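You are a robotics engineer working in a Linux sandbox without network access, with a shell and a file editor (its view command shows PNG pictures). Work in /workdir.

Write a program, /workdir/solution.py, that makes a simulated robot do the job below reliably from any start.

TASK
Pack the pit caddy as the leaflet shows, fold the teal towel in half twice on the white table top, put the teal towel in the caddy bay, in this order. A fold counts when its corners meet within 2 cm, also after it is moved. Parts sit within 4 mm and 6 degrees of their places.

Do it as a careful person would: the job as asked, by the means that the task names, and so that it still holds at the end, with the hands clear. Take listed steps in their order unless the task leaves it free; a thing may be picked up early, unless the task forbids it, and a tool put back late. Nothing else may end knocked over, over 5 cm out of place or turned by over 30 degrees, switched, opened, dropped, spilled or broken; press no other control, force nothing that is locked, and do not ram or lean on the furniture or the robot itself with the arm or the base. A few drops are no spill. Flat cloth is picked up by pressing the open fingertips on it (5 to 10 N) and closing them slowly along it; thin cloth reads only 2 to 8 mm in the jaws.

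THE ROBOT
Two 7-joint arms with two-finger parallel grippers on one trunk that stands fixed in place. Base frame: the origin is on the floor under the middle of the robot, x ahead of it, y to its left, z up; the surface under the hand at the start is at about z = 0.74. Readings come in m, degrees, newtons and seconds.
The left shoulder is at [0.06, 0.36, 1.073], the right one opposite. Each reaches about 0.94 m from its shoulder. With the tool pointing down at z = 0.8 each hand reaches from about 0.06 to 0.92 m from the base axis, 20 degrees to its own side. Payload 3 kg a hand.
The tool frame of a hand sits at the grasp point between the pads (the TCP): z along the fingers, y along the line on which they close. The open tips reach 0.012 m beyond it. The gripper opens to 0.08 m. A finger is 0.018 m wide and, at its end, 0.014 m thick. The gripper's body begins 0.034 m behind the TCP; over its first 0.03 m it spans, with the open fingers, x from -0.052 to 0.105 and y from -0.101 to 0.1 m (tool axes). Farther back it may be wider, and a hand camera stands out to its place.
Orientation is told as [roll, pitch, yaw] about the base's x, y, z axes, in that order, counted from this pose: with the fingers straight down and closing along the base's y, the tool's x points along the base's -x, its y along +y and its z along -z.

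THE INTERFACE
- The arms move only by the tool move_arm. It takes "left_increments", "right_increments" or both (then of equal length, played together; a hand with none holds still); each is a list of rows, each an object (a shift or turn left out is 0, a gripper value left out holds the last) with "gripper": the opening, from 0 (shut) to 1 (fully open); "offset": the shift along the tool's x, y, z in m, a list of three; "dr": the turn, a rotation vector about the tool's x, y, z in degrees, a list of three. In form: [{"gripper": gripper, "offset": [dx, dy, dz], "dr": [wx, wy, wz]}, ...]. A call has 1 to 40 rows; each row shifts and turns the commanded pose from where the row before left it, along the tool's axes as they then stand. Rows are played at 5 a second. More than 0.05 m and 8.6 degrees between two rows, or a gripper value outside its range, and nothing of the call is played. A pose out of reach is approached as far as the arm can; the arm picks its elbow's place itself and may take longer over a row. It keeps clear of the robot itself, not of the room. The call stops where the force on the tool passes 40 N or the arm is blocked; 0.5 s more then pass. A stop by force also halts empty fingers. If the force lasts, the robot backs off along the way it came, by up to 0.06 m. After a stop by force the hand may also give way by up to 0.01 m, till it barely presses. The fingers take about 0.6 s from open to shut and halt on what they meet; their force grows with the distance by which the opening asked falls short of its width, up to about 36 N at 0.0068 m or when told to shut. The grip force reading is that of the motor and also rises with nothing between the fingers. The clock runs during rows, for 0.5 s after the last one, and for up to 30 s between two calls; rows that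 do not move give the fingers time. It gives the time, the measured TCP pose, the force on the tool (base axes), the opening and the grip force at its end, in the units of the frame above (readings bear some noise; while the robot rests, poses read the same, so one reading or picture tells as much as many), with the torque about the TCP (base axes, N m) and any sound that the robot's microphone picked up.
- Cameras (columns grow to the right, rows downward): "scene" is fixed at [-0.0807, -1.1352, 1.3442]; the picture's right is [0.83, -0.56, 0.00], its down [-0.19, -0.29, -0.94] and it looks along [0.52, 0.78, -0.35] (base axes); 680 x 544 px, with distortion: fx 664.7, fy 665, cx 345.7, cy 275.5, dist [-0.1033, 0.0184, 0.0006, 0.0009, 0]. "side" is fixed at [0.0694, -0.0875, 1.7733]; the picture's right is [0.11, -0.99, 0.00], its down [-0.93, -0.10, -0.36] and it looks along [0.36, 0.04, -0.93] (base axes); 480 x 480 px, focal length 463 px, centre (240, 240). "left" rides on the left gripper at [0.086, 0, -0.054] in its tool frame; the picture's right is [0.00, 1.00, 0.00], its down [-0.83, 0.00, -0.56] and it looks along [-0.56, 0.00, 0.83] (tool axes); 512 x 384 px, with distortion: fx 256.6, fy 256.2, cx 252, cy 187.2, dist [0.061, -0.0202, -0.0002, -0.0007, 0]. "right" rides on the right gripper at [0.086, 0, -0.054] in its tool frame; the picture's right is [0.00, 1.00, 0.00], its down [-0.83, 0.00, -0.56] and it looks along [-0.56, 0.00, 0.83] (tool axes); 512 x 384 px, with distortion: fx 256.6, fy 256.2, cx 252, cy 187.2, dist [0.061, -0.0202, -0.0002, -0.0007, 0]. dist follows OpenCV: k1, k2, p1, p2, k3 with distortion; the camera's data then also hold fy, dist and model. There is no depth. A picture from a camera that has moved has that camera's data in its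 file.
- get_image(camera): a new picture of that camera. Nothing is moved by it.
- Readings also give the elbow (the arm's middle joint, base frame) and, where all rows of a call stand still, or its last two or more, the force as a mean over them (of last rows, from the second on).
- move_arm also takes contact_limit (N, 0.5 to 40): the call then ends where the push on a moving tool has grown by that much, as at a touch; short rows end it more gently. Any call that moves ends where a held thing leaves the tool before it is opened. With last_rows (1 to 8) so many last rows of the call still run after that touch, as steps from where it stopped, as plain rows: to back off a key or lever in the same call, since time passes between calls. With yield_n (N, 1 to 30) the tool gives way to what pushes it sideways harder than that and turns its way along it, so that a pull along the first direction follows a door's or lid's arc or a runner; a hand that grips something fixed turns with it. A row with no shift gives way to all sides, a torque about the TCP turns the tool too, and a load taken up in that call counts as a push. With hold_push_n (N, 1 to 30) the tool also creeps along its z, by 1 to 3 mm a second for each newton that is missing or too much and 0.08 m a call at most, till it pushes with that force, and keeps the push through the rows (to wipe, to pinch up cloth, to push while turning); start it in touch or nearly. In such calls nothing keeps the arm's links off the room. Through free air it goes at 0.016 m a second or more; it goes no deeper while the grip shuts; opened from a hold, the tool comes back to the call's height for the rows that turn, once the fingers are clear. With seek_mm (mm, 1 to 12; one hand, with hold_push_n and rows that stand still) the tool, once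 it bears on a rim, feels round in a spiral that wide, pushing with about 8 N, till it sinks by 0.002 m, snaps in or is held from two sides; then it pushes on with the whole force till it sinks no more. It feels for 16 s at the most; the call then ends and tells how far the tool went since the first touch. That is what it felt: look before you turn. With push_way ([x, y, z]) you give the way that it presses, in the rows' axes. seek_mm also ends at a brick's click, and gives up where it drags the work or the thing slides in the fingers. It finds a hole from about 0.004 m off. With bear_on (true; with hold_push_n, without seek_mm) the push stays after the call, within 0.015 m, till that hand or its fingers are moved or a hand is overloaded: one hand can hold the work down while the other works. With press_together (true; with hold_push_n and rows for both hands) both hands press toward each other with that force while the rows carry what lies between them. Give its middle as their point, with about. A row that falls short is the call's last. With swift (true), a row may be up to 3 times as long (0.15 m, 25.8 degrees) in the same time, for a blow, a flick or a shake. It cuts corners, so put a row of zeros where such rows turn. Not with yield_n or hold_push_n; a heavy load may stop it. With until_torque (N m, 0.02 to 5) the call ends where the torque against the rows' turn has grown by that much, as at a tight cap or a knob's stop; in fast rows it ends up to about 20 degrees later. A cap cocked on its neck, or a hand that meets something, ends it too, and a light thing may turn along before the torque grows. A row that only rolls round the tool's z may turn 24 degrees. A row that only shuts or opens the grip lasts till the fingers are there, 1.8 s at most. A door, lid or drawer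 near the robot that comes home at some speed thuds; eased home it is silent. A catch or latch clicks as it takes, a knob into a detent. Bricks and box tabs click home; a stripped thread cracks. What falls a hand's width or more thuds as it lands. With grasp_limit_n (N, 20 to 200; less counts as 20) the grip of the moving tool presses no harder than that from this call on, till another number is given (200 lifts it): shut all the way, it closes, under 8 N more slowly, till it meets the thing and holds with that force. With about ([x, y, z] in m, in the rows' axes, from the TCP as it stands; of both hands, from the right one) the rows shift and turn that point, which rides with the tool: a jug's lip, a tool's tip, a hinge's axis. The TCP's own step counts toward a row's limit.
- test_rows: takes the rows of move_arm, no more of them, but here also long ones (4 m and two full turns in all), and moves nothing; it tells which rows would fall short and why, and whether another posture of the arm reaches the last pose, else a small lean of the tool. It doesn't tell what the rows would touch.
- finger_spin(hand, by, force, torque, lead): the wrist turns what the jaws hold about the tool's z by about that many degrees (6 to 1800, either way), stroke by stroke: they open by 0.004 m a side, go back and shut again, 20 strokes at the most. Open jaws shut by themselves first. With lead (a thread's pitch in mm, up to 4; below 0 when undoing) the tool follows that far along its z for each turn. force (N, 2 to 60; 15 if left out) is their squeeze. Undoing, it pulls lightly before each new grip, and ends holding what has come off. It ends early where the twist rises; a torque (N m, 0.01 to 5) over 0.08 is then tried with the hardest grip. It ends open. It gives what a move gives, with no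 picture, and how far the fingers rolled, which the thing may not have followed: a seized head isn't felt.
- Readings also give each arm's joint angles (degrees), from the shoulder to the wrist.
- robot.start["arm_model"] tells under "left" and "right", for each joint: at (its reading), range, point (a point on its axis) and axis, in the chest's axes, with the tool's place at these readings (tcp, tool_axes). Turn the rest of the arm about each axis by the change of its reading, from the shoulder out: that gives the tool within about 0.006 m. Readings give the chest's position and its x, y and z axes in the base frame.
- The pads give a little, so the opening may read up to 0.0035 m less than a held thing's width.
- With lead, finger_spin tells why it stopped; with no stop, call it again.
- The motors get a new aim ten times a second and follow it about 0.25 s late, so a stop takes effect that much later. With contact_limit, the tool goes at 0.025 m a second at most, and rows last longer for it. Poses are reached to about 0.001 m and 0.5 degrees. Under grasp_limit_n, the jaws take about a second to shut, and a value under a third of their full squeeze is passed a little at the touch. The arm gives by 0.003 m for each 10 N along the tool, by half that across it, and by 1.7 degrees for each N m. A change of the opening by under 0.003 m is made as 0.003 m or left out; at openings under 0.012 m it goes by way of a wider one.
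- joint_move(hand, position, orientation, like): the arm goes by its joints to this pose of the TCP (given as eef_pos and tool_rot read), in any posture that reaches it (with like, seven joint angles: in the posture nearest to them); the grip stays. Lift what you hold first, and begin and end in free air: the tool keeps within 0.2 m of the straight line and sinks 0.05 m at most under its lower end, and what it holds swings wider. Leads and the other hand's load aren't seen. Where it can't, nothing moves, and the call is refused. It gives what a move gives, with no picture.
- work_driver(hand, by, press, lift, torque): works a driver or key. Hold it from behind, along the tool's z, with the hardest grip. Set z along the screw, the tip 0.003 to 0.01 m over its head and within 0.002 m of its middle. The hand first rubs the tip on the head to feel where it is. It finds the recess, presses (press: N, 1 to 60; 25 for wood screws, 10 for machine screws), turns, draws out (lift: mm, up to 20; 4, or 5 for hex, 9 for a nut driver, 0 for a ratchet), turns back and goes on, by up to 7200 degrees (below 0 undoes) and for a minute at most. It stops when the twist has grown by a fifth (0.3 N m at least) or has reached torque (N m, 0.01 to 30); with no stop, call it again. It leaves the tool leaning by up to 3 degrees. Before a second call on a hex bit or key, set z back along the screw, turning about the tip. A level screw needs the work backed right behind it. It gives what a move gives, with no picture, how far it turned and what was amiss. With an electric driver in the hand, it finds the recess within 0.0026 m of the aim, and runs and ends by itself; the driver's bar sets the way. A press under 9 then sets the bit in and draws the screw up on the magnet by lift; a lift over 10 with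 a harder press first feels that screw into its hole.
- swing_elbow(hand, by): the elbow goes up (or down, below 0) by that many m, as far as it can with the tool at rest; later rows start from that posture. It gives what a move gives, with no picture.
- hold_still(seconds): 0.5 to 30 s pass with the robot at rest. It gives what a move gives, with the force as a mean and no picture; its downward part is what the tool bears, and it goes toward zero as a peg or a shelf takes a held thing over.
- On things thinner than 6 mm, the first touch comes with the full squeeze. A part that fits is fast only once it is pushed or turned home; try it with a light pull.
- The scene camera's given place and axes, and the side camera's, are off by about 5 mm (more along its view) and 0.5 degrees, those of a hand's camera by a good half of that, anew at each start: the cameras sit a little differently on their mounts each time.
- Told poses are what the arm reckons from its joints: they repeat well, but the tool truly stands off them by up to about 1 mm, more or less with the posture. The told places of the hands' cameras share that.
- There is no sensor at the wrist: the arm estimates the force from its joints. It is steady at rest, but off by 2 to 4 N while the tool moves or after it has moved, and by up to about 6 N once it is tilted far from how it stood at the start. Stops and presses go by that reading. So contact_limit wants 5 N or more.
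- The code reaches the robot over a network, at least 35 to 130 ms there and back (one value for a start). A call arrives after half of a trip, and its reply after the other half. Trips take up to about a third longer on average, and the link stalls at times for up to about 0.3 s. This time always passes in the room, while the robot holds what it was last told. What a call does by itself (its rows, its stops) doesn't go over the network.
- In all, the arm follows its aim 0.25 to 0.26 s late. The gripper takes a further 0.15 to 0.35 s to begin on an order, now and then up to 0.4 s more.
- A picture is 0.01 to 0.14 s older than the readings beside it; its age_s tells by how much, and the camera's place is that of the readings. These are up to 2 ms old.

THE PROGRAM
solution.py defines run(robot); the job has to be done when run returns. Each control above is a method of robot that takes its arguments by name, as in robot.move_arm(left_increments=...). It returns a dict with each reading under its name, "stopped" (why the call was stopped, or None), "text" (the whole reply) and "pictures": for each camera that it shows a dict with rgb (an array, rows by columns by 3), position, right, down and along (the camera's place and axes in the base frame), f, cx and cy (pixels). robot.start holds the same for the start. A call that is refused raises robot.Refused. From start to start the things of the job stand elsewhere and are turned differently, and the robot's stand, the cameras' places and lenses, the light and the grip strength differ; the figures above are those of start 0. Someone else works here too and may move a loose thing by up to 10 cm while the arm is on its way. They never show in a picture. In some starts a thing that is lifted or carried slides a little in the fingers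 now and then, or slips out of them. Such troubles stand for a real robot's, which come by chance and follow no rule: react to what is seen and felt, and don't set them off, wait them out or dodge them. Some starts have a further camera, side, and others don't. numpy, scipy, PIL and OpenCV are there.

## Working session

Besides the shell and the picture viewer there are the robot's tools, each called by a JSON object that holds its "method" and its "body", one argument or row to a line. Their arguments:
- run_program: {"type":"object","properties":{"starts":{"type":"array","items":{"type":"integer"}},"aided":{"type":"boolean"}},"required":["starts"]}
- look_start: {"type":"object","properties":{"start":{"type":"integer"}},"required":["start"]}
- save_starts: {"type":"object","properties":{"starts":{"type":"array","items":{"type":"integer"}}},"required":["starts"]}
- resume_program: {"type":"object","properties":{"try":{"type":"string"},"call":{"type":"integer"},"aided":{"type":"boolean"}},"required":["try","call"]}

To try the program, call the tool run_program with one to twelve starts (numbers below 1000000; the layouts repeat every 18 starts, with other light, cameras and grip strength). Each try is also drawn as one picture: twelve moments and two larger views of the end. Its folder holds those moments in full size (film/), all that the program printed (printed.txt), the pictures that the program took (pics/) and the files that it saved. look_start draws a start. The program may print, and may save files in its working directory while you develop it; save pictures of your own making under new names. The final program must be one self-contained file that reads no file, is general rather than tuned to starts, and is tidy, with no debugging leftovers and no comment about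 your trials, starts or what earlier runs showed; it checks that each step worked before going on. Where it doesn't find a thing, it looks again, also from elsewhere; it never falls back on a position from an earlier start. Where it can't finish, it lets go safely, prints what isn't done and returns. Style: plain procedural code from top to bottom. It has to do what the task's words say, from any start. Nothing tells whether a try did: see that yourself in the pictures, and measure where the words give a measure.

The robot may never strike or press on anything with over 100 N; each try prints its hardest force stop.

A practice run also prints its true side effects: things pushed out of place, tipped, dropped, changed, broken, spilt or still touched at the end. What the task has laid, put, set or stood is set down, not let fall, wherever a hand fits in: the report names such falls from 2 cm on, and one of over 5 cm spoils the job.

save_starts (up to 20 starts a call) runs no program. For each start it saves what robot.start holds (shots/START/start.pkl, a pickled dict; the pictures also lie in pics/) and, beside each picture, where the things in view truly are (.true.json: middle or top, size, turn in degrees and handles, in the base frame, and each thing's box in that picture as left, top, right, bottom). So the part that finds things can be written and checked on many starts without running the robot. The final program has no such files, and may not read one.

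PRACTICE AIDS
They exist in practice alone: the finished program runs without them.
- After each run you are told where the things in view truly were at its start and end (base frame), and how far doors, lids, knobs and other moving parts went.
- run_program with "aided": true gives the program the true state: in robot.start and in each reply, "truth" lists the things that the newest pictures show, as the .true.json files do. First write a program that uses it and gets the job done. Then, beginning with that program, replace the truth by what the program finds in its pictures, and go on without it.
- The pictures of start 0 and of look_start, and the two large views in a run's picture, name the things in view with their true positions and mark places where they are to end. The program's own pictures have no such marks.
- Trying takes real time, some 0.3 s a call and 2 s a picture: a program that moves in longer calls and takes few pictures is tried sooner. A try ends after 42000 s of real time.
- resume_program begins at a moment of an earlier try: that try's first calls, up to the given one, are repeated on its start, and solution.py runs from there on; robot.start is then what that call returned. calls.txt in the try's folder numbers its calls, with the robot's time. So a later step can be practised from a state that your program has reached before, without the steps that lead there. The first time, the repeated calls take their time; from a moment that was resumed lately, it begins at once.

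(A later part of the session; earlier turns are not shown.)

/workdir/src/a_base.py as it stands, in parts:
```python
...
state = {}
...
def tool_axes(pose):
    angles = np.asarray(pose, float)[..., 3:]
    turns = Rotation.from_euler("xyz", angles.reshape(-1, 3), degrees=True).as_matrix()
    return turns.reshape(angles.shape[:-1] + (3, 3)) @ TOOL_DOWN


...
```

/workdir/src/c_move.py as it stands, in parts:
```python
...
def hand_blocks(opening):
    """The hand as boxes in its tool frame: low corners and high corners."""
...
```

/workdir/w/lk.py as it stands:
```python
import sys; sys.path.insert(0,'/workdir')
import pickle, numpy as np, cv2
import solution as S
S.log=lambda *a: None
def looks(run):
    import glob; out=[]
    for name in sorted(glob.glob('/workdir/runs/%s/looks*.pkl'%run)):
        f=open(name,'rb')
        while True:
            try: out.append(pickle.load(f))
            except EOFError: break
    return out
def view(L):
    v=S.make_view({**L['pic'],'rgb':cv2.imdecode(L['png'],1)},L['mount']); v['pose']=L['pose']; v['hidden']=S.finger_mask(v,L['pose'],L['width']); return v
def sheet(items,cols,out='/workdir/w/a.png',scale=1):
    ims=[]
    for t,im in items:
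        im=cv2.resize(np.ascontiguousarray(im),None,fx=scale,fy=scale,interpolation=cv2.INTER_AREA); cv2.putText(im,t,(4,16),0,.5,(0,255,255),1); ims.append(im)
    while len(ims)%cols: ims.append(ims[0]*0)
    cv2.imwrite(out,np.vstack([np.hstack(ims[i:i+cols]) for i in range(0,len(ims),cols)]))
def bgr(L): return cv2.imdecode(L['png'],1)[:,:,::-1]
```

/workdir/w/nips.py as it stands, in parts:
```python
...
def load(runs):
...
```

```bash
cd /workdir; for r in 116 109 110; do echo == $r; grep -n "STOP" runs/105_start$r/log.txt | grep -v "touch" | cut -c1-560; done; n=$(grep -n "STOP" runs/105_start116/log.txt | grep -v touch | grep force | head -1 | cut -d: -f1); sed -n "$((n-12)),$((n+8))p" runs/105_start116/log.txt | cut -c1-330
```

```text
== 116
338: 416  619.2   STOP stopped in row 8 (right hand): the held thing left the tool; the commanded pose is now the measured one [] [r, [ 0.591  -0.0468  0.7628], [-1.3  0.6  1.6], 0.019, [ 0.18 -0.36  0.02], [  0.1 -15.5  27.3]]
365: 446  682.9   STOP stopped in row 10 (right hand): the held thing left the tool; the commanded pose is now the measured one [] [r, [ 0.5381 -0.1279  0.7558], [-2.4 -0.7  2.4], 0.0079, [ 0.38 -0.25  0.12], [ -0.6 -14.6  98.3]]
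402: 488  776.1   STOP stopped in row 10 (right hand): the force on the tool passed its limit at 110 N (the readings are from after the stop); the commanded pose is now the measured one [] [l, [0.5461 0.1582 1.0307], [ 1.8 -3.6 -1.2], 0.0024] [r, [ 0.8161 -0.1946  1.0317], [-6.1  3.1 -1.5], 0.0029]
781: 910 1563.1   STOP stopped in row 9 (left hand): the held thing left the tool; the commanded pose is now the measured one [] [l, [ 0.3341 -0.0642  0.7562], [0.  0.7 1.9], 0.013, [-0.06  0.04 -0.19], [  0.4 -15.2 -29. ]]
993:1153 2020.5   STOP stopped in row 8 (right hand): the held thing left the tool; the commanded pose is now the measured one [] [r, [0.7009 0.0915 0.7592], [-0.3  0.9  1.2], 0.0187, [0.13 0.   0.11], [  0.4 -15.3  99.5]]
== 109
22:  33   43.7   STOP stopped in row 2 (left hand): the held thing left the tool; the commanded pose is now the measured one [] [l, [ 0.516  -0.2187  0.7903], [ 0.2  0.2 -0.4], 0.0508]
276: 406  604.0   STOP stopped in row 3 (left hand): the held thing left the tool; the commanded pose is now the measured one [heard: thud] [l, [ 0.6314 -0.1294  0.9546], [-0.8  0.   1.1], 0.035]
572: 788 1148.8   STOP stopped in row 9 (right hand): the held thing left the tool; the commanded pose is now the measured one [] [r, [ 0.6537 -0.3812  0.756 ], [-0.5 -0.2  0.2], 0.0146, [-0.02 -0.06 -0.17], [ -0.1 -14.8 105.8]]
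843:1126 1736.8     STOP stopped in row 1 (right hand): the force on the tool passed its limit at 60 N (the readings are from after the stop); the commanded pose is now the measured one [] [r, [ 0.4174 -0.2361  0.7564], [-1.5  0.8  0. ], 0.0034]
== 110
345: 397  477.1   STOP stopped in row 1 (left hand): the force on the tool passed its limit at 40 N (the readings are from after the stop); the commanded pose is now the measured one [] [l, [0.4773 0.1231 0.8392], [-0.5 -1.   1.5], 0.0173]
515: 599  797.5   STOP stopped in row 7 (left hand): the held thing left the tool; the commanded pose is now the measured one [] [l, [0.4816 0.0088 1.1402], [ 0.7 -0.3  1.3], 0] [r, [ 0.4821 -0.3885  1.1407], [ 1.2 -0.1  0.5], 0.0027]
921:1053 1551.0   STOP stopped in row 10 (right hand): the force on the tool passed its limit at 41 N (the readings are from after the stop); the commanded pose is now the measured one [] [l, [ 0.4997 -0.0023  1.0427], [ 4.6 -2.4  0.3], 0.0027] [r, [ 0.8232 -0.2941  1.0424], [-2.5  1.3 -1.5], 0.0024]
 474  737.0   move None [] [l, [ 0.575  -0.1219  0.7553], [-0.5  1.2  5.7], 0.0024, [ 0.04 -0.13 -0.09], [  0.5 -14.9 -70.3]]
 475  743.2  nip  {left:[  0.574   -0.1221   0.7539   0.     -15.     -70.2052]} -> True {left:0.0024,right:0.0451} 
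 477  744.4   move None [] [r, [ 0.657  -0.2479  0.7587], [-0.9 -1.2 -0.6], 0.0451]
 478  746.0   move None [] [r, [ 0.6581 -0.248   0.7559], [-2.   0.2  5. ], 0.0031, [ 0.19 -0.31  0.09], [ -0.2 -14.8 106.4]]
 479  755.0  nip  {right:[  0.6572  -0.248    0.7539   0.     -15.     106.5348]} -> True {left:0.0024,right:0.0029} 
 483  761.5   move None [] [l, [0.4814 0.2216 1.1382], [-2.1 -1.2 -1.3], 0.0024] [r, [ 0.4805 -0.2001  1.1395], [-1.4  0.6  0.5], 0.0031]
 484  770.1   STOP stopped in row 6 (left hand): touch; the commanded pose now lies on the row's line, as far along as the tool got [] [l, [0.4816 0.2375 1.1376], [-1.  -3.5  1.7], 0.0024] [r, [ 0.4804 -0.2168  1.1385], [-2.4  2.2 -0.5], 0.0029]
 485  772.9  pull_taut  0.46 -> 0.4482 
 485  772.9  HANG [[left, right], 0.4482] {left:0.0024,right:0.0029}
 485  772.9 lift_towel -> [[left, right], 0.4482, -2] 
 485  772.9 > lay_flat  [left, right] 0.4482 -2
 486  772.9   in_reach -> True 
 488  776.1   STOP stopped in row 10 (right hand): the force on the tool passed its limit at 110 N (the readings are from after the stop); the commanded pose is now the measured one [] [l, [0.5461 0.1582 1.0307], [ 1.8 -3.6 -1.2], 0.0024] [r, [ 0.8161 -0.1946  1.0317], [-6.1  3.1 -1.5], 0.0029]
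 488  778.8  reach_lay -> None [-0.766  -0.6428] [  0.55   0.16   1.03   0.5   10.1  -52.4 ] [  0.82  -0.19   1.03  -0.5   10.4  127.9 ] 
 489  778.8   in_reach -> True 
 490  781.9  reach_lay -> {left:[[  0.4645   0.0358   0.9736   0.      12.     -60.    ]
 [  0.3831  -0.0112   0.7656   0.      12.     -60.    ]],right:[[  0.6886  -0.3524   0.9736   0.      12.     120.    ]
 [  0.6072  -0.3994   0.7656   0.      12.     120.    ]]} [-0.866 -0.5  ] [  0.53   0.08   1.02  -0.05  11.98 -59.95] [  0.76  -0.31   1.02   0.8   11.5  119.7 ] 
 493  790.8 lay_flat -> None cpu1.4
 495  792.6 SWING stand_back left [0.1071, 0.3, 1.391] [0.1079, 0.2992, 1.39] [ 19.  -1.  31. 122.  -1.  70. -10.] [ 19.  -1.  31. 122.  -2.  70. -10.]
 496  793.5 SWING stand_back right [0.1379, -0.3621, 1.39] [0.1379, -0.3621, 1.39] [ -12.   -1.   10.  126.  -14.   49. -113.] [ -12.   -1.   10.  126.  -14.   49. -113.]
```

```bash
cd /workdir; grep -n "ROOM\|walls" src/[a-g]*.py | cut -c1-220; cd w; python3 - <<'E'
from lk import *
for r,p in(('116',[0.8161,-0.1946,1.0317,-.5,10.4,127.9]),('110',[0.8232,-0.2941,1.0424,0,10,130])):
    st=pickle.load(open('/workdir/runs/105_start%s/state.pkl'%r,'rb')); S.state.update(st); p=np.array(p)
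    low,high=S.hand_blocks(0.003); A=S.tool_axes(p); print(r,st['walls'],(p[:3]+(low+high)/2@A.T+(high-low)/2@np.abs(A.T))[:,0].max())
E
grep -A2 "^1053 " ../runs/105_start110/log.txt | cut -c1-250
```

```text
src/c_move.py:43:    return state["walls"][1] - 0.055 - np.asarray(elbow)[..., 1]
src/c_move.py:193:    if (middles - sizes)[:, 2].min() < state["table"] + 0.001 or ((middles + sizes)[:, :2] > state["walls"]).any():
src/f_survey.py:7:ROOM = np.array([0.46, 0.30])  # The hands stay this near to the caddy ahead and to the left, where walls stand.
src/f_survey.py:62:    state["walls"] = np.array([x, y]) + ROOM
src/g_pack.py:10:GRIP_FORCE, GRIP_ROOM, RELEASE_ROOM = 25, 0.018, 0.006
src/g_pack.py:71:        value = rating(hand, pose, opening, GRIP_ROOM, cloud) if opening + GRIP_ROOM < 0.08 and failures < 2 else None
src/g_pack.py:83:            value = rating(hand, pose, grip["width"], RELEASE_ROOM, near_to(goal, cloud))
src/g_pack.py:135:    set_jaws(robot, hand, state["width"][hand] + RELEASE_ROOM + 0.001)
src/g_pack.py:145:    if hop(robot, {hand: hover}, opening=span_of(grip) + GRIP_ROOM):
116 [0.87015222 0.72971396] 0.9089212361092263
110 [0.87090734 0.53098718] 0.9161729721021726
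1053 1551.0   STOP stopped in row 10 (right hand): the force on the tool passed its limit at 41 N (the readings are from after the stop); the commanded pose is now the measured one [] [l, [ 0.4997 -0.0023  1.0427], [ 4.6 -2.4  0.3], 0.0027] [r, [ 0.8
1053 1553.7  reach_lay -> None [-0.6428 -0.766 ] [  0.5   -0.     1.04   0.6   10.5  -41.7 ] [  0.82  -0.29   1.04  -0.4   11.1  137.  ] 
1054 1553.7   in_reach -> True 
1055 1556.6  reach_lay -> {left:[[  0.3692  -0.1592   0.9886   0.      12.     -40.    ]
```

View /workdir/runs/105_start116/film.png

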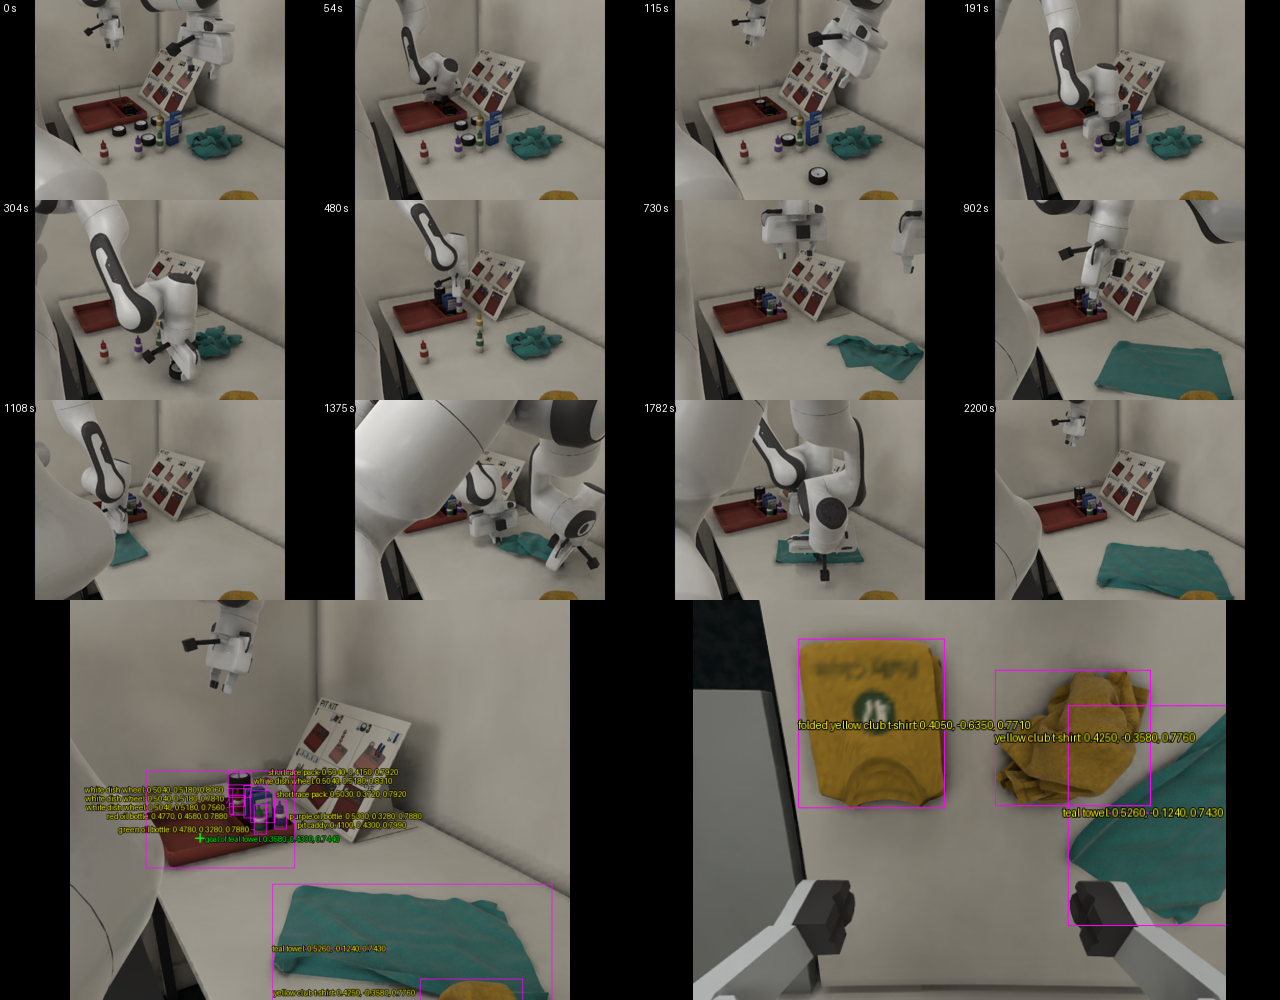

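```bash
cd /workdir; for r in 110 120; do echo == $r; awk '/> fold_across/{p=1} p{print} /fold_across ->/{p=0}' runs/105_start$r/log.txt | grep -v -E "in_reach -> False|move None|pinch_loop|edge_near" | sed 's/(1 is at the shoulder)//; s/would fall short//' | cut -c1-200 | awk '/short:/{n++; if(n>3) next} !/short:/{n=0} {print}' | grep -v "SWING mind_elbow" ; done; echo == 124; awk '$1>=590 && $1<=604' runs/105_start124/log.txt | grep -v -E "TRUE|RECT|rise_at|shade_step|roughness|GAP" | cut -c1-260; echo == 116;  awk '$1>=692 && $1<=703' runs/105_start116/log.txt | grep -v -E "TRUE|RECT|rise_at|shade_step|roughness|GAP" | cut -c1-260
```

```text
== 110
 754 1059.4 > fold_across  [ 0.4046 -0.1562] [-0.9843 -0.1767]
 755 1059.4  in_reach -> True 
 760 1065.2  SWING fold_across left [0.337, 0.2188, 1.173] [0.331, 0.2108, 1.178] [  18.   60.   34.   62.   -8.   81. -126.] [  22.   58.   28.   62.   -3.   81. -128.]
 761 1066.2  > take_ridge  right [ 0.4027 -0.1566] [-0.9843 -0.1767]
 765 1079.2    nip  {right:[  0.4042  -0.1563   0.7539   0.     -15.      10.1758]} -> True {left:0.0451,right:0.0046} 
 766 1079.2   TEXT right hand out of reach, approached as far as the arm can: row 3 (row 3: joint 3 at its end ; short by 0.005 m and 1.0 degrees)
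 767 1080.4   SWING take_ridge right [0.198, -0.256, 1.35] [0.199, -0.2571, 1.35] [-135.  -18.  164.  158.  -21.   -5.   40.] [-136.  -18.  164.  158.  -21.   -5.   40.]
 768 1081.2   TEXT right hand out of reach, approached as far as the arm can: row 1 (row 1: joint 3 at its end ; short by 0.008 m and 2.0 degrees)
 768 1082.0  take_ridge -> False 
 768 1082.0  RIDGE right False {left:0.0451,right:0.0046} {left:[   0.5807   -0.1251    0.8771   -0.      -26.1    -170.    ],right:[ 0.4038 -0.1565  0.7838  0.1    -9.7    10.2   ]}
 768 1082.0  > give_up 
 771 1085.5  give_up -> None 
 771 1085.5 fold_across -> True 
 958 1394.9 > fold_across  [ 0.5557 -0.1182] [0.508  0.8614]
 959 1394.9  in_reach -> True 
 961 1397.8  SWING fold_across right [0.1338, -0.341, 1.39] [0.1338, -0.341, 1.39] [  18.   -1.   -4.  156.   72.   19. -112.] [  18.   -1.   -4.  156.   72.   19. -112.]
 962 1398.7  > take_ridge  left [ 0.5565 -0.117 ] [0.508  0.8614]
 966 1407.6    nip  {left:[   0.5557   -0.1183    0.7539    0.      -15.     -120.5297]} -> True {left:0.0016,right:0.0446} 
 972 1423.3    nip  {left:[   0.5542   -0.1209    0.7539    0.      -15.     -120.5297]} -> True {left:0.0035,right:0.0446} 
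 976 1430.7   in_reach -> True 
 977 1430.7   TEXT right hand out of reach, approached as far as the arm can: row 11 (row 11: joint 6, 7 at its end ; short by 0.008 m and 2.0 degrees)
 978 1435.9  take_ridge -> True 
 978 1435.9  RIDGE left True {left:0.0035,right:0.0038} {left:[   0.5562   -0.1185    0.9718   -0.2     -14.3    -120.5   ],right:[  0.4958  -0.219    0.9533  -0.7    -23.3     59.5   ]}
 979 1435.9    short: left hand : row 4, 5 (row 4: the arm would meet the other arm; short by 0.047 m and 14.0 degrees; another posture 
 980 1435.9    short: left hand : row 4, 5 (row 4: the arm would meet the other arm; short by 0.022 m and 8.0 degrees; another posture o
 981 1435.9    short: left hand : row 4, 5, 6 (row 4: the arm would meet the other arm; short by 0.05 m and 16.0 degrees; another postur
 993 1435.9  reach_lay -> None [0.5   0.866] [   0.56   -0.12    0.97   -0.2   -14.38 -120.5 ] [  0.5   -0.22   0.95  -0.62 -23.38  59.5 ] 
 993 1435.9  > give_up 
 999 1446.5  give_up -> None 
 999 1446.5 fold_across -> True 
1299 1980.7 > fold_across  [ 0.5467 -0.1146] [0.495  0.8689]
1300 1980.7  in_reach -> True 
1302 1984.2  SWING fold_across right [0.1302, -0.3411, 1.392] [0.129, -0.3408, 1.392] [  13.   -2.    2.  157.   72.   19. -113.] [  13.   -2.    2.  157.   72.   19. -113.]
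1303 1985.1  > take_ridge  left [ 0.5477 -0.1129] [0.495  0.8689]
1307 1992.5    nip  {left:[   0.5469   -0.1142    0.7539    0.      -15.     -119.6679]} -> True {left:0.0016,right:0.0451} 
1313 2008.3    nip  {left:[   0.5454   -0.1168    0.7539    0.      -15.     -119.6679]} -> True {left:0.0016,right:0.0451} 
1319 2023.2    nip  {left:[   0.5439   -0.1195    0.7539    0.      -15.     -119.6679]} -> True {left:0.0062,right:0.0451} 
1323 2030.3   in_reach -> True 
1324 2030.3   TEXT right hand out of reach, approached as far as the arm can: row 11 (row 11: joint 6, 7 at its end ; short by 0.007 m and 2.0 degrees)
1325 2035.6  take_ridge -> True 
1325 2035.6  RIDGE left True {left:0.0062,right:0.0054} {left:[   0.5473   -0.1157    0.9731   -0.1     -14.3    -119.7   ],right:[  0.4886  -0.2164   0.9546  -0.8    -23.2     60.3   ]}
1326 2035.6    short: left hand : row 4, 5 (row 4: the arm would meet the other arm; short by 0.046 m and 14.0 degrees; another posture 
1327 2035.6    short: left hand : row 4, 5 (row 4: the arm would meet the other arm; short by 0.022 m and 8.0 degrees; another posture o
1328 2035.6    short: left hand : row 4, 5 (row 4: the arm would meet the other arm; short by 0.05 m and 16.0 degrees; another posture o
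1340 2035.6  reach_lay -> None [0.5   0.866] [   0.55   -0.12    0.97   -0.1   -14.3  -119.7 ] [  0.49  -0.22   0.95  -0.72 -23.2   60.3 ] 
1340 2035.6  > give_up 
1346 2047.4  give_up -> None 
1346 2047.4 fold_across -> True 
== 120
 885 1323.6 > fold_across  [ 0.5613 -0.1247] [0.4914 0.8709]
 886 1323.6  in_reach -> True 
 888 1327.3  SWING fold_across right [0.1391, -0.3421, 1.389] [0.1391, -0.3421, 1.389] [   4.   -0.    9.  155.   69.   20. -113.] [   4.   -0.    9.  155.   69.   20. -113.]
 889 1328.2  > take_ridge  left [ 0.5594 -0.1282] [0.4914 0.8709]
 893 1342.2    nip  {left:[   0.5586   -0.1295    0.7539    0.      -15.     -119.4357]} -> True {left:0.0027,right:0.045} 
 897 1349.9   set_jaws  right 0.08 -> 0.0801 
 900 1355.4   set_jaws  right 0.08 -> 0.0801 
 900 1355.4  take_ridge -> False 
 900 1355.4  RIDGE left False {left:0.0021,right:0.0801} {left:[   0.5589   -0.1303    0.8489   -0.1       3.3    -119.4   ],right:[  0.5062  -0.2235   0.7852  -0.1    -40.      60.6   ]}
 900 1355.4  > give_up 
 903 1359.8  give_up -> None 
 903 1359.8 fold_across -> True 
1075 1664.2 > fold_across  [ 0.5519 -0.1168] [0.4996 0.8662]
1076 1664.2  in_reach -> True 
1078 1667.2  SWING fold_across right [0.1311, -0.342, 1.391] [0.1311, -0.342, 1.391] [  13.   -2.    1.  156.   72.   20. -113.] [  13.   -2.    1.  156.   72.   20. -113.]
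1079 1668.1  > take_ridge  left [ 0.5514 -0.1177] [0.4996 0.8662]
1083 1682.2    nip  {left:[   0.5506   -0.1191    0.7539    0.      -15.     -119.9752]} -> True {left:0.0033,right:0.045} 
1087 1688.8   in_reach -> True 
1088 1688.8   TEXT right hand out of reach, approached as far as the arm can: row 11 (row 11: joint 6, 7 at its end ; short by 0.012 m and 2.0 degrees)
1089 1694.0  take_ridge -> True 
1089 1694.0  RIDGE left True {left:0.0033,right:0.0042} {left:[   0.5496   -0.1194    0.9725    0.      -14.     -120.1   ],right:[  0.4923  -0.22     0.949    0.     -22.8     59.8   ]}
1090 1694.0    short: left hand : row 4, 5 (row 4: the arm would meet the other arm; short by 0.046 m and 14.0 degrees; another posture 
1091 1694.0    short: left hand : row 4, 5 (row 4: the arm would meet the other arm; short by 0.021 m and 8.0 degrees; another posture o
1092 1694.0    short: left hand : row 4, 5, 6, 7 (row 4: the arm would meet the other arm; short by 0.049 m and 16.0 degrees; another po
1104 1694.0  reach_lay -> None [0.5   0.866] [   0.55   -0.12    0.97    0.    -14.07 -120.1 ] [  0.49  -0.22   0.95   0.07 -22.8   59.8 ] 
1104 1694.0  > give_up 
1110 1705.2  give_up -> None 
1110 1705.2 fold_across -> True 
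== 124
 590  939.0 refit_caddy [view590l] [0.5096 0.3791 0.0133] -> [[0.5095 0.3792 0.0035], 1] 
 591  939.0  in_reach -> True 
 596  948.0 corners_meet -> True 
 596  948.0 > draw_packet  [0.4442 0.1628] [-0.0225  0.9997] arr(7, 3) 0.012
 596  948.0 draw_packet -> False 
 598  949.4 SWING stand_back left [0.0639, 0.3069, 1.395] [0.0649, 0.3069, 1.395] [ -4. -11.  40. 133.   9.  56. -94.] [ -4. -11.  40. 133.   9.  56. -94.]
 599  950.4 SWING stand_back right [0.089, -0.3739, 1.398] [0.089, -0.3739, 1.398] [-14.  -9.  -5. 125.  -7.  83. -17.] [-14.  -9.  -5. 125.  -7.  83. -17.]
 602  956.2 refit_caddy [view602l] [0.5095 0.3792 0.0035] -> [[ 0.5097  0.3795 -0.0089], 0.9886] 
 603  956.2  in_reach -> True 
== 116
 692 1154.3 refit_caddy [view692l] [ 0.4097  0.4302 -0.0434] -> [[0.4098 0.43   0.011 ], 1] 
 693 1154.3  in_reach -> True 
 697 1160.7 corners_meet -> True 
 697 1160.7 > draw_packet  [0.3685 0.2162] [0.0576 0.9983] arr(7, 3) 0.012
 697 1160.7 draw_packet -> False 
 699 1162.3 SWING stand_back left [0.0549, 0.3519, 1.399] [0.0549, 0.3519, 1.399] [ 26. -15.   6. 140.   2.  55. -27.] [ 26. -15.   6. 140.   2.  55. -27.]
 700 1163.2 SWING stand_back right [0.0889, -0.378, 1.398] [0.0889, -0.378, 1.398] [ -9.  -9. -10. 125.  -8.  83. -16.] [ -9.  -9. -10. 125.  -8.  83. -16.]
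 702 1166.6 refit_caddy [view702l] [0.4098 0.43   0.011 ] -> [[ 0.4099  0.4304 -0.008 ], 1] 
 703 1166.6  in_reach -> True 
```

```bash
cd /workdir; ls; wc -l src/*.py; cat build.sh; ls runs | tail -15
```

```text
build.sh
ckpt
pics
runs
shots
solution.py
src
start0
w
    80 src/a_base.py
   189 src/b_cam.py
   200 src/c_move.py
   100 src/d_world.py
   280 src/e_find.py
   131 src/f_survey.py
   375 src/g_pack.py
   293 src/h_towel_see.py
   404 src/i_towel.py
   336 src/j_fold.py
    18 src/y_run.py
  2406 total
#!/bin/bash
# ./build.sh [extra files...]  -> solution.py
cd /workdir && python3 w/lint.py && cat src/*.py "$@" > solution.py && python3 -c "import solution" && wc -l solution.py
104_start95
104_start97
104_start99
105_start109
105_start110
105_start111
105_start113
105_start114
105_start116
105_start117
105_start118
105_start120
105_start121
105_start122
105_start124
```

```bash
cd /workdir; cat src/a_base.py src/c_move.py src/y_run.py
```

```text
"""Pack the pit caddy, fold the teal towel twice and lay it in the caddy's bay.

Lengths are in metres and angles in degrees, in the robot's base frame. A pose is
[x, y, z, roll, pitch, yaw]. Heights of things are counted from the table top.
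"""
from collections import Counter
from contextlib import suppress
from itertools import permutations, product

import cv2
import numpy as np
from scipy import ndimage
from scipy.spatial import cKDTree
from scipy.spatial.transform import Rotation

HANDS = ("left", "right")
UP = np.array([0.0, 0.0, 1.0])
TOOL_DOWN = np.diag([-1.0, 1.0, -1.0])

state = {}


class Unfinished(Exception):
    """Tells which step of the job could not be done."""


# ---------------------------------------------------------------- geometry

def unit(v):
    v = np.asarray(v, float)
    return v / np.maximum(np.linalg.norm(v, axis=-1, keepdims=True), 1e-9)


def wrap(angle, period=360.0):
    return (angle + period / 2) % period - period / 2


def heading(v):
    v = np.asarray(v, float)
    return np.degrees(np.arctan2(v[..., 1], v[..., 0]))


def direction(angle):
    return np.stack([np.cos(np.radians(angle)), np.sin(np.radians(angle))], -1)


def length(v):
    return np.linalg.norm(v, axis=-1)


def dot(a, b):
    return np.sum(a * b, axis=-1)


def turn(yaw, pitch=0.0, roll=0.0):
    return Rotation.from_euler("xyz", [roll, pitch, yaw], degrees=True).as_matrix()


def tool_axes(pose):
    angles = np.asarray(pose, float)[..., 3:]
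    turns = Rotation.from_euler("xyz", angles.reshape(-1, 3), degrees=True).as_matrix()
    return turns.reshape(angles.shape[:-1] + (3, 3)) @ TOOL_DOWN


def pose_from(position, axes):
    return np.r_[position, Rotation.from_matrix(axes @ TOOL_DOWN).as_euler("xyz", degrees=True)]


def segment(a, b, count):
    return np.linspace(np.asarray(a, float), np.asarray(b, float), count)


def arc(radius, height, first=0.0, last=360.0, count=40):
    angles = np.radians(np.linspace(first, last, count, endpoint=last - first < 360))
    return np.c_[radius * np.cos(angles), radius * np.sin(angles), np.full(count, height)]


def lattice(*ranges):
    """All combinations of the given values, one to a row."""
    return np.stack(np.meshgrid(*ranges, indexing="ij"), -1).reshape(-1, len(ranges))


# ---------------------------------------------------------------- moving

def note(reply, exact=()):
    """Keeps the readings, and from them the estimate of each hand's commanded pose."""
    state["reply"] = reply
    for hand in HANDS:
        pose = np.array(list(reply[hand + "_eef_pos"]) + list(reply[hand + "_tool_rot"]), float)
        aim = state["aim"].get(hand, pose)
        pose[3:] = aim[3:] + wrap(pose[3:] - aim[3:])
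        error = pose - aim
        near = np.linalg.norm(error[:3]) < 0.002 and np.abs(error[3:]).max() < 0.8
        state["aim"][hand] = aim + error * (0.25 if near and hand not in exact else 1.0)
        state["pose"][hand] = pose
        state["width"][hand] = reply[hand + "_gripper_width"]


def rows_through(poses):
    """The rows that lead from the first pose through the others."""
    rows = []
    for a, b in zip(poses, poses[1:]):
        axes = tool_axes(a)
        twist = Rotation.from_matrix(axes.T @ tool_axes(b)).as_rotvec(degrees=True)
        rows.append({"offset": (axes.T @ (b[:3] - a[:3])).tolist(), "dr": twist.tolist()})
    return rows


def fine_paths(ways, step, swing):
    """Each hand's waypoints cut into equally many steps, from its commanded pose on."""
    paths = {hand: [state["aim"][hand]] for hand in ways}
    for goals in zip(*ways.values()):
        gaps = [np.asarray(goal, float) - paths[hand][-1] for hand, goal in zip(ways, goals)]
        count = max(max(np.linalg.norm(gap[:3]) / step, np.hypot(abs(gap[3]) + abs(gap[5]), gap[4]) / swing)
                    for gap in gaps)
        for hand, goal in zip(ways, goals):
            paths[hand] += list(segment(paths[hand][-1], goal, max(int(np.ceil(count)), 1) + 1)[1:])
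    return paths


def wall_gap(elbow):
    """How far an elbow may still swing before the arm touches the wall on the left."""
    return state["walls"][1] - 0.055 - np.asarray(elbow)[..., 1]


def mind_elbow(robot, hand):
    """Raises an elbow that has swung outward, away from the wall beside the robot."""
    elbow = state["reply"][hand + "_elbow"]
    astray = SIDE[hand] * (elbow - arm_points(hand, state["pose"][hand])[0])[1]
    if astray > (0.015 if wall_gap(elbow) < 0.08 else 0.07):
        note(robot.swing_elbow(hand=hand, by=0.2))


def roomy(hand, pose):
    """The pose, moved ahead till the elbow no longer has to swing back behind the shoulder."""
    pose = np.array(pose, float)
    while arm_points(hand, pose)[0, 0] < SHOULDERS[hand][0] - 0.005:
        pose[0] += 0.01
    return pose


def move(robot, ways, step=0.04, opening=None, **options):
    """Moves hands through their waypoints together; returns why it stopped, or None."""
    paths = fine_paths(ways, step, 7.5)
    near_wall = "left" in ways and wall_gap(arm_points("left", np.array(paths["left"]))[:, 0]).min() < 0.13
    batch = 40 if step < 0.02 else 4 if near_wall else 10
    for first in range(0, len(next(iter(paths.values()))) - 1, batch):
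        rows = {}
        for hand, path in paths.items():
            stretch = path[first:first + batch + 1]
            rows[hand + "_increments"] = rows_through(stretch)
            if opening is not None:
                rows[hand + "_increments"][0]["gripper"] = float(np.clip(opening / 0.08, 0, 1))
            state["aim"][hand] = stretch[-1]
        reply = robot.move_arm(**rows, **options)
        note(reply, exact=ways if reply["stopped"] else ())
        for hand in ways if step > 0.01 and not options else ():
            mind_elbow(robot, hand)
        if reply["stopped"] or "out of reach" in reply["text"]:
            return reply["stopped"] or "out of reach"
    return None


def go(robot, hand, *poses, **options):
    return move(robot, {hand: poses}, **options)


def trust_readings(*hands):
    """Counts the next move from the measured pose, which takes out the arm's steady error."""
    for hand in hands:
        state["aim"][hand] = state["pose"][hand].copy()


def set_jaws(robot, hand, opening, **options):
    note(robot.move_arm(**{hand + "_increments": [{"gripper": float(np.clip(opening / 0.08, 0, 1))}]}, **options))
    return state["width"][hand]


def in_reach(robot, ways):
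    """Whether the arms can follow these waypoints from where they are."""
    paths = fine_paths(ways, 1.0, 45.0)
    try:
        reply = robot.test_rows(**{hand + "_increments": rows_through(path) for hand, path in paths.items()})
    except robot.Refused:
        return False
    return "fall short" not in reply["text"]


def at_height(pose, height):
    return np.r_[pose[:2], state["table"] + height, pose[3:]]


def raised(pose, by):
    return np.asarray(pose, float) + [0, 0, by, 0, 0, 0]


SHOULDERS = {"left": np.array([0.06, 0.36, 1.073]), "right": np.array([0.06, -0.36, 1.073])}
SIDE = {"left": 1.0, "right": -1.0}


def wrist_yaw(hand, place, yaw):
    """The yaw as the wrist can reach it at this place, and how many degrees it has to spare."""
    middle = heading(np.asarray(place)[..., :2] - SHOULDERS[hand][:2]) - 45.0 * SIDE[hand]
    off = wrap(yaw - middle)
    return middle + off, 164.0 - np.abs(off)


def wrist_posture(hand, poses):
    """How far the wrist is from the shoulder, and by about how many degrees the hand bends down from the forearm."""
    fingers = tool_axes(poses)[..., 2]
    wrist = poses[..., :3] - 0.207 * fingers - SHOULDERS[hand]
    stretch = length(wrist)
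    return stretch, 10 + 100 * stretch - np.degrees(np.arcsin(dot(fingers[..., :2], unit(wrist[..., :2]))))


def strain(hand, poses):
    """How awkward poses are for the arm, from 0 (easy) to 1 and more (not to be used)."""
    stretch, bend = wrist_posture(hand, poses)
    return np.max([0 * stretch, (stretch - 0.68) / 0.11, (0.42 - stretch) / 0.12, (40 - bend) / 20,
                   (60 - wrist_yaw(hand, poses, poses[..., 5])[1]) / 45], axis=0)


ARM_RADII = np.array([0.08, 0.08, 0.08, 0.08, 0.075, 0.06, 0.05, 0.035, 0.035, 0.025])


def arm_points(hand, poses):
    """Points along an arm whose elbow is up, from the elbow to the hand's camera."""
    across, along, fingers = np.moveaxis(tool_axes(poses), -1, 0)
    flange = poses[..., :3] - 0.207 * fingers - SHOULDERS[hand]
    wrist = flange - 0.088 * unit(flange - dot(flange, fingers)[..., None] * fingers)
    reach, line = length(wrist)[..., None], unit(wrist)
    out = (0.327 ** 2 - 0.393 ** 2 + reach ** 2) / (2 * reach)
    elbow = out * line + np.sqrt(np.maximum(0.327 ** 2 - out ** 2, 0)) * unit(UP - line[..., 2:] * line)
    palm = flange + 0.13 * fingers
    points = [*np.linspace(elbow, wrist, 5), flange, flange + 0.07 * fingers,
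              palm + 0.07 * along, palm - 0.07 * along, palm + 0.09 * across]
    return np.stack(points, -2) + SHOULDERS[hand]


def effort(ways, apart=0.09):
    """The worst strain along the hands' ways; it counts too if the arms aren't this far apart."""
    worst = [strain(hand, poses) for hand, poses in ways.items()]
    if len(ways) == 2:
        left, right = (arm_points(hand, ways[hand]) for hand in HANDS)
        gaps = length(left[..., None, :] - right[..., None, :, :]) - ARM_RADII - ARM_RADII[:, None]
        worst.append((apart - gaps.min(axis=(-2, -1))) / 0.08)
    return np.max(worst, axis=(0, -1))


def hand_blocks(opening):
    """The hand as boxes in its tool frame: low corners and high corners."""
    half = opening / 2
    blocks = [([-0.020, -0.102, -0.055], [0.020, 0.102, -0.034]),
              ([-0.030, -0.103, -0.125], [0.030, 0.103, -0.055]),
              ([-0.052, -0.030, -0.090], [-0.030, 0.030, -0.050]),
              ([0.072, -0.016, -0.082], [0.108, 0.016, -0.043]),
              ([0.030, -0.007, -0.105], [0.060, 0.007, -0.079]),
              ([0.060, -0.007, -0.090], [0.080, 0.007, -0.069]),
              ([-0.060, -0.090, -0.170], [0.060, 0.090, -0.125]),
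              ([-0.075, -0.075, -0.290], [0.075, 0.075, -0.170])]
    for thick, top, bottom in ((0.015, -0.008, 0.012), (0.019, -0.014, -0.008), (0.023, -0.02, -0.014),
                               (0.027, -0.034, -0.02)):
        blocks.append(([-0.010, half, top], [0.010, half + thick, bottom]))
        blocks.append(([-0.010, -half - thick, top], [0.010, -half, bottom]))
    return np.array(blocks, np.float32).transpose(1, 0, 2)


def clearance(pose, opening, cloud):
    """The least distance from the hand at this pose to the cloud's points; 0 at the table or a wall."""
    axes = tool_axes(pose)
    low, high = hand_blocks(opening)
    middles, sizes = pose[:3] + (low + high) / 2 @ axes.T, (high - low) / 2 @ np.abs(axes.T)
    if (middles - sizes)[:, 2].min() < state["table"] + 0.001 or ((middles + sizes)[:, :2] > state["walls"]).any():
        return 0.0
    local = ((cloud - pose[:3]) @ axes).astype(np.float32)
    local = local[(np.abs(local[:, :2]).max(axis=1) < 0.14) & (local[:, 2] < 0.045)]
    if not len(local):
        return 0.03
    outside = np.maximum(np.maximum(low - local[:, None], local[:, None] - high), 0)
    return min(0.03, float(np.sqrt((outside ** 2).sum(axis=2).min())))


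def run(robot):
    state.update(aim={}, pose={}, width={}, mount={}, table=0.74, walls=np.ones(2), caddy=None, seats=make_seats(),
                 parts=[], failed=[], heaps={}, folds=0, way=np.zeros(2), spans=[], dice=np.random.default_rng(0))
    note(robot.start)
    try:
        first_looks(robot)
        pack_caddy(robot)
        pack_towel(robot)
        check_caddy(robot)
    except Unfinished as trouble:
        print("Not done:", trouble)
    except robot.Refused as refusal:
        print("Not done: the job broke off because the robot refused a move:", refusal)
        give_up(robot)
    if state["caddy"] is not None:
        park(robot)
```

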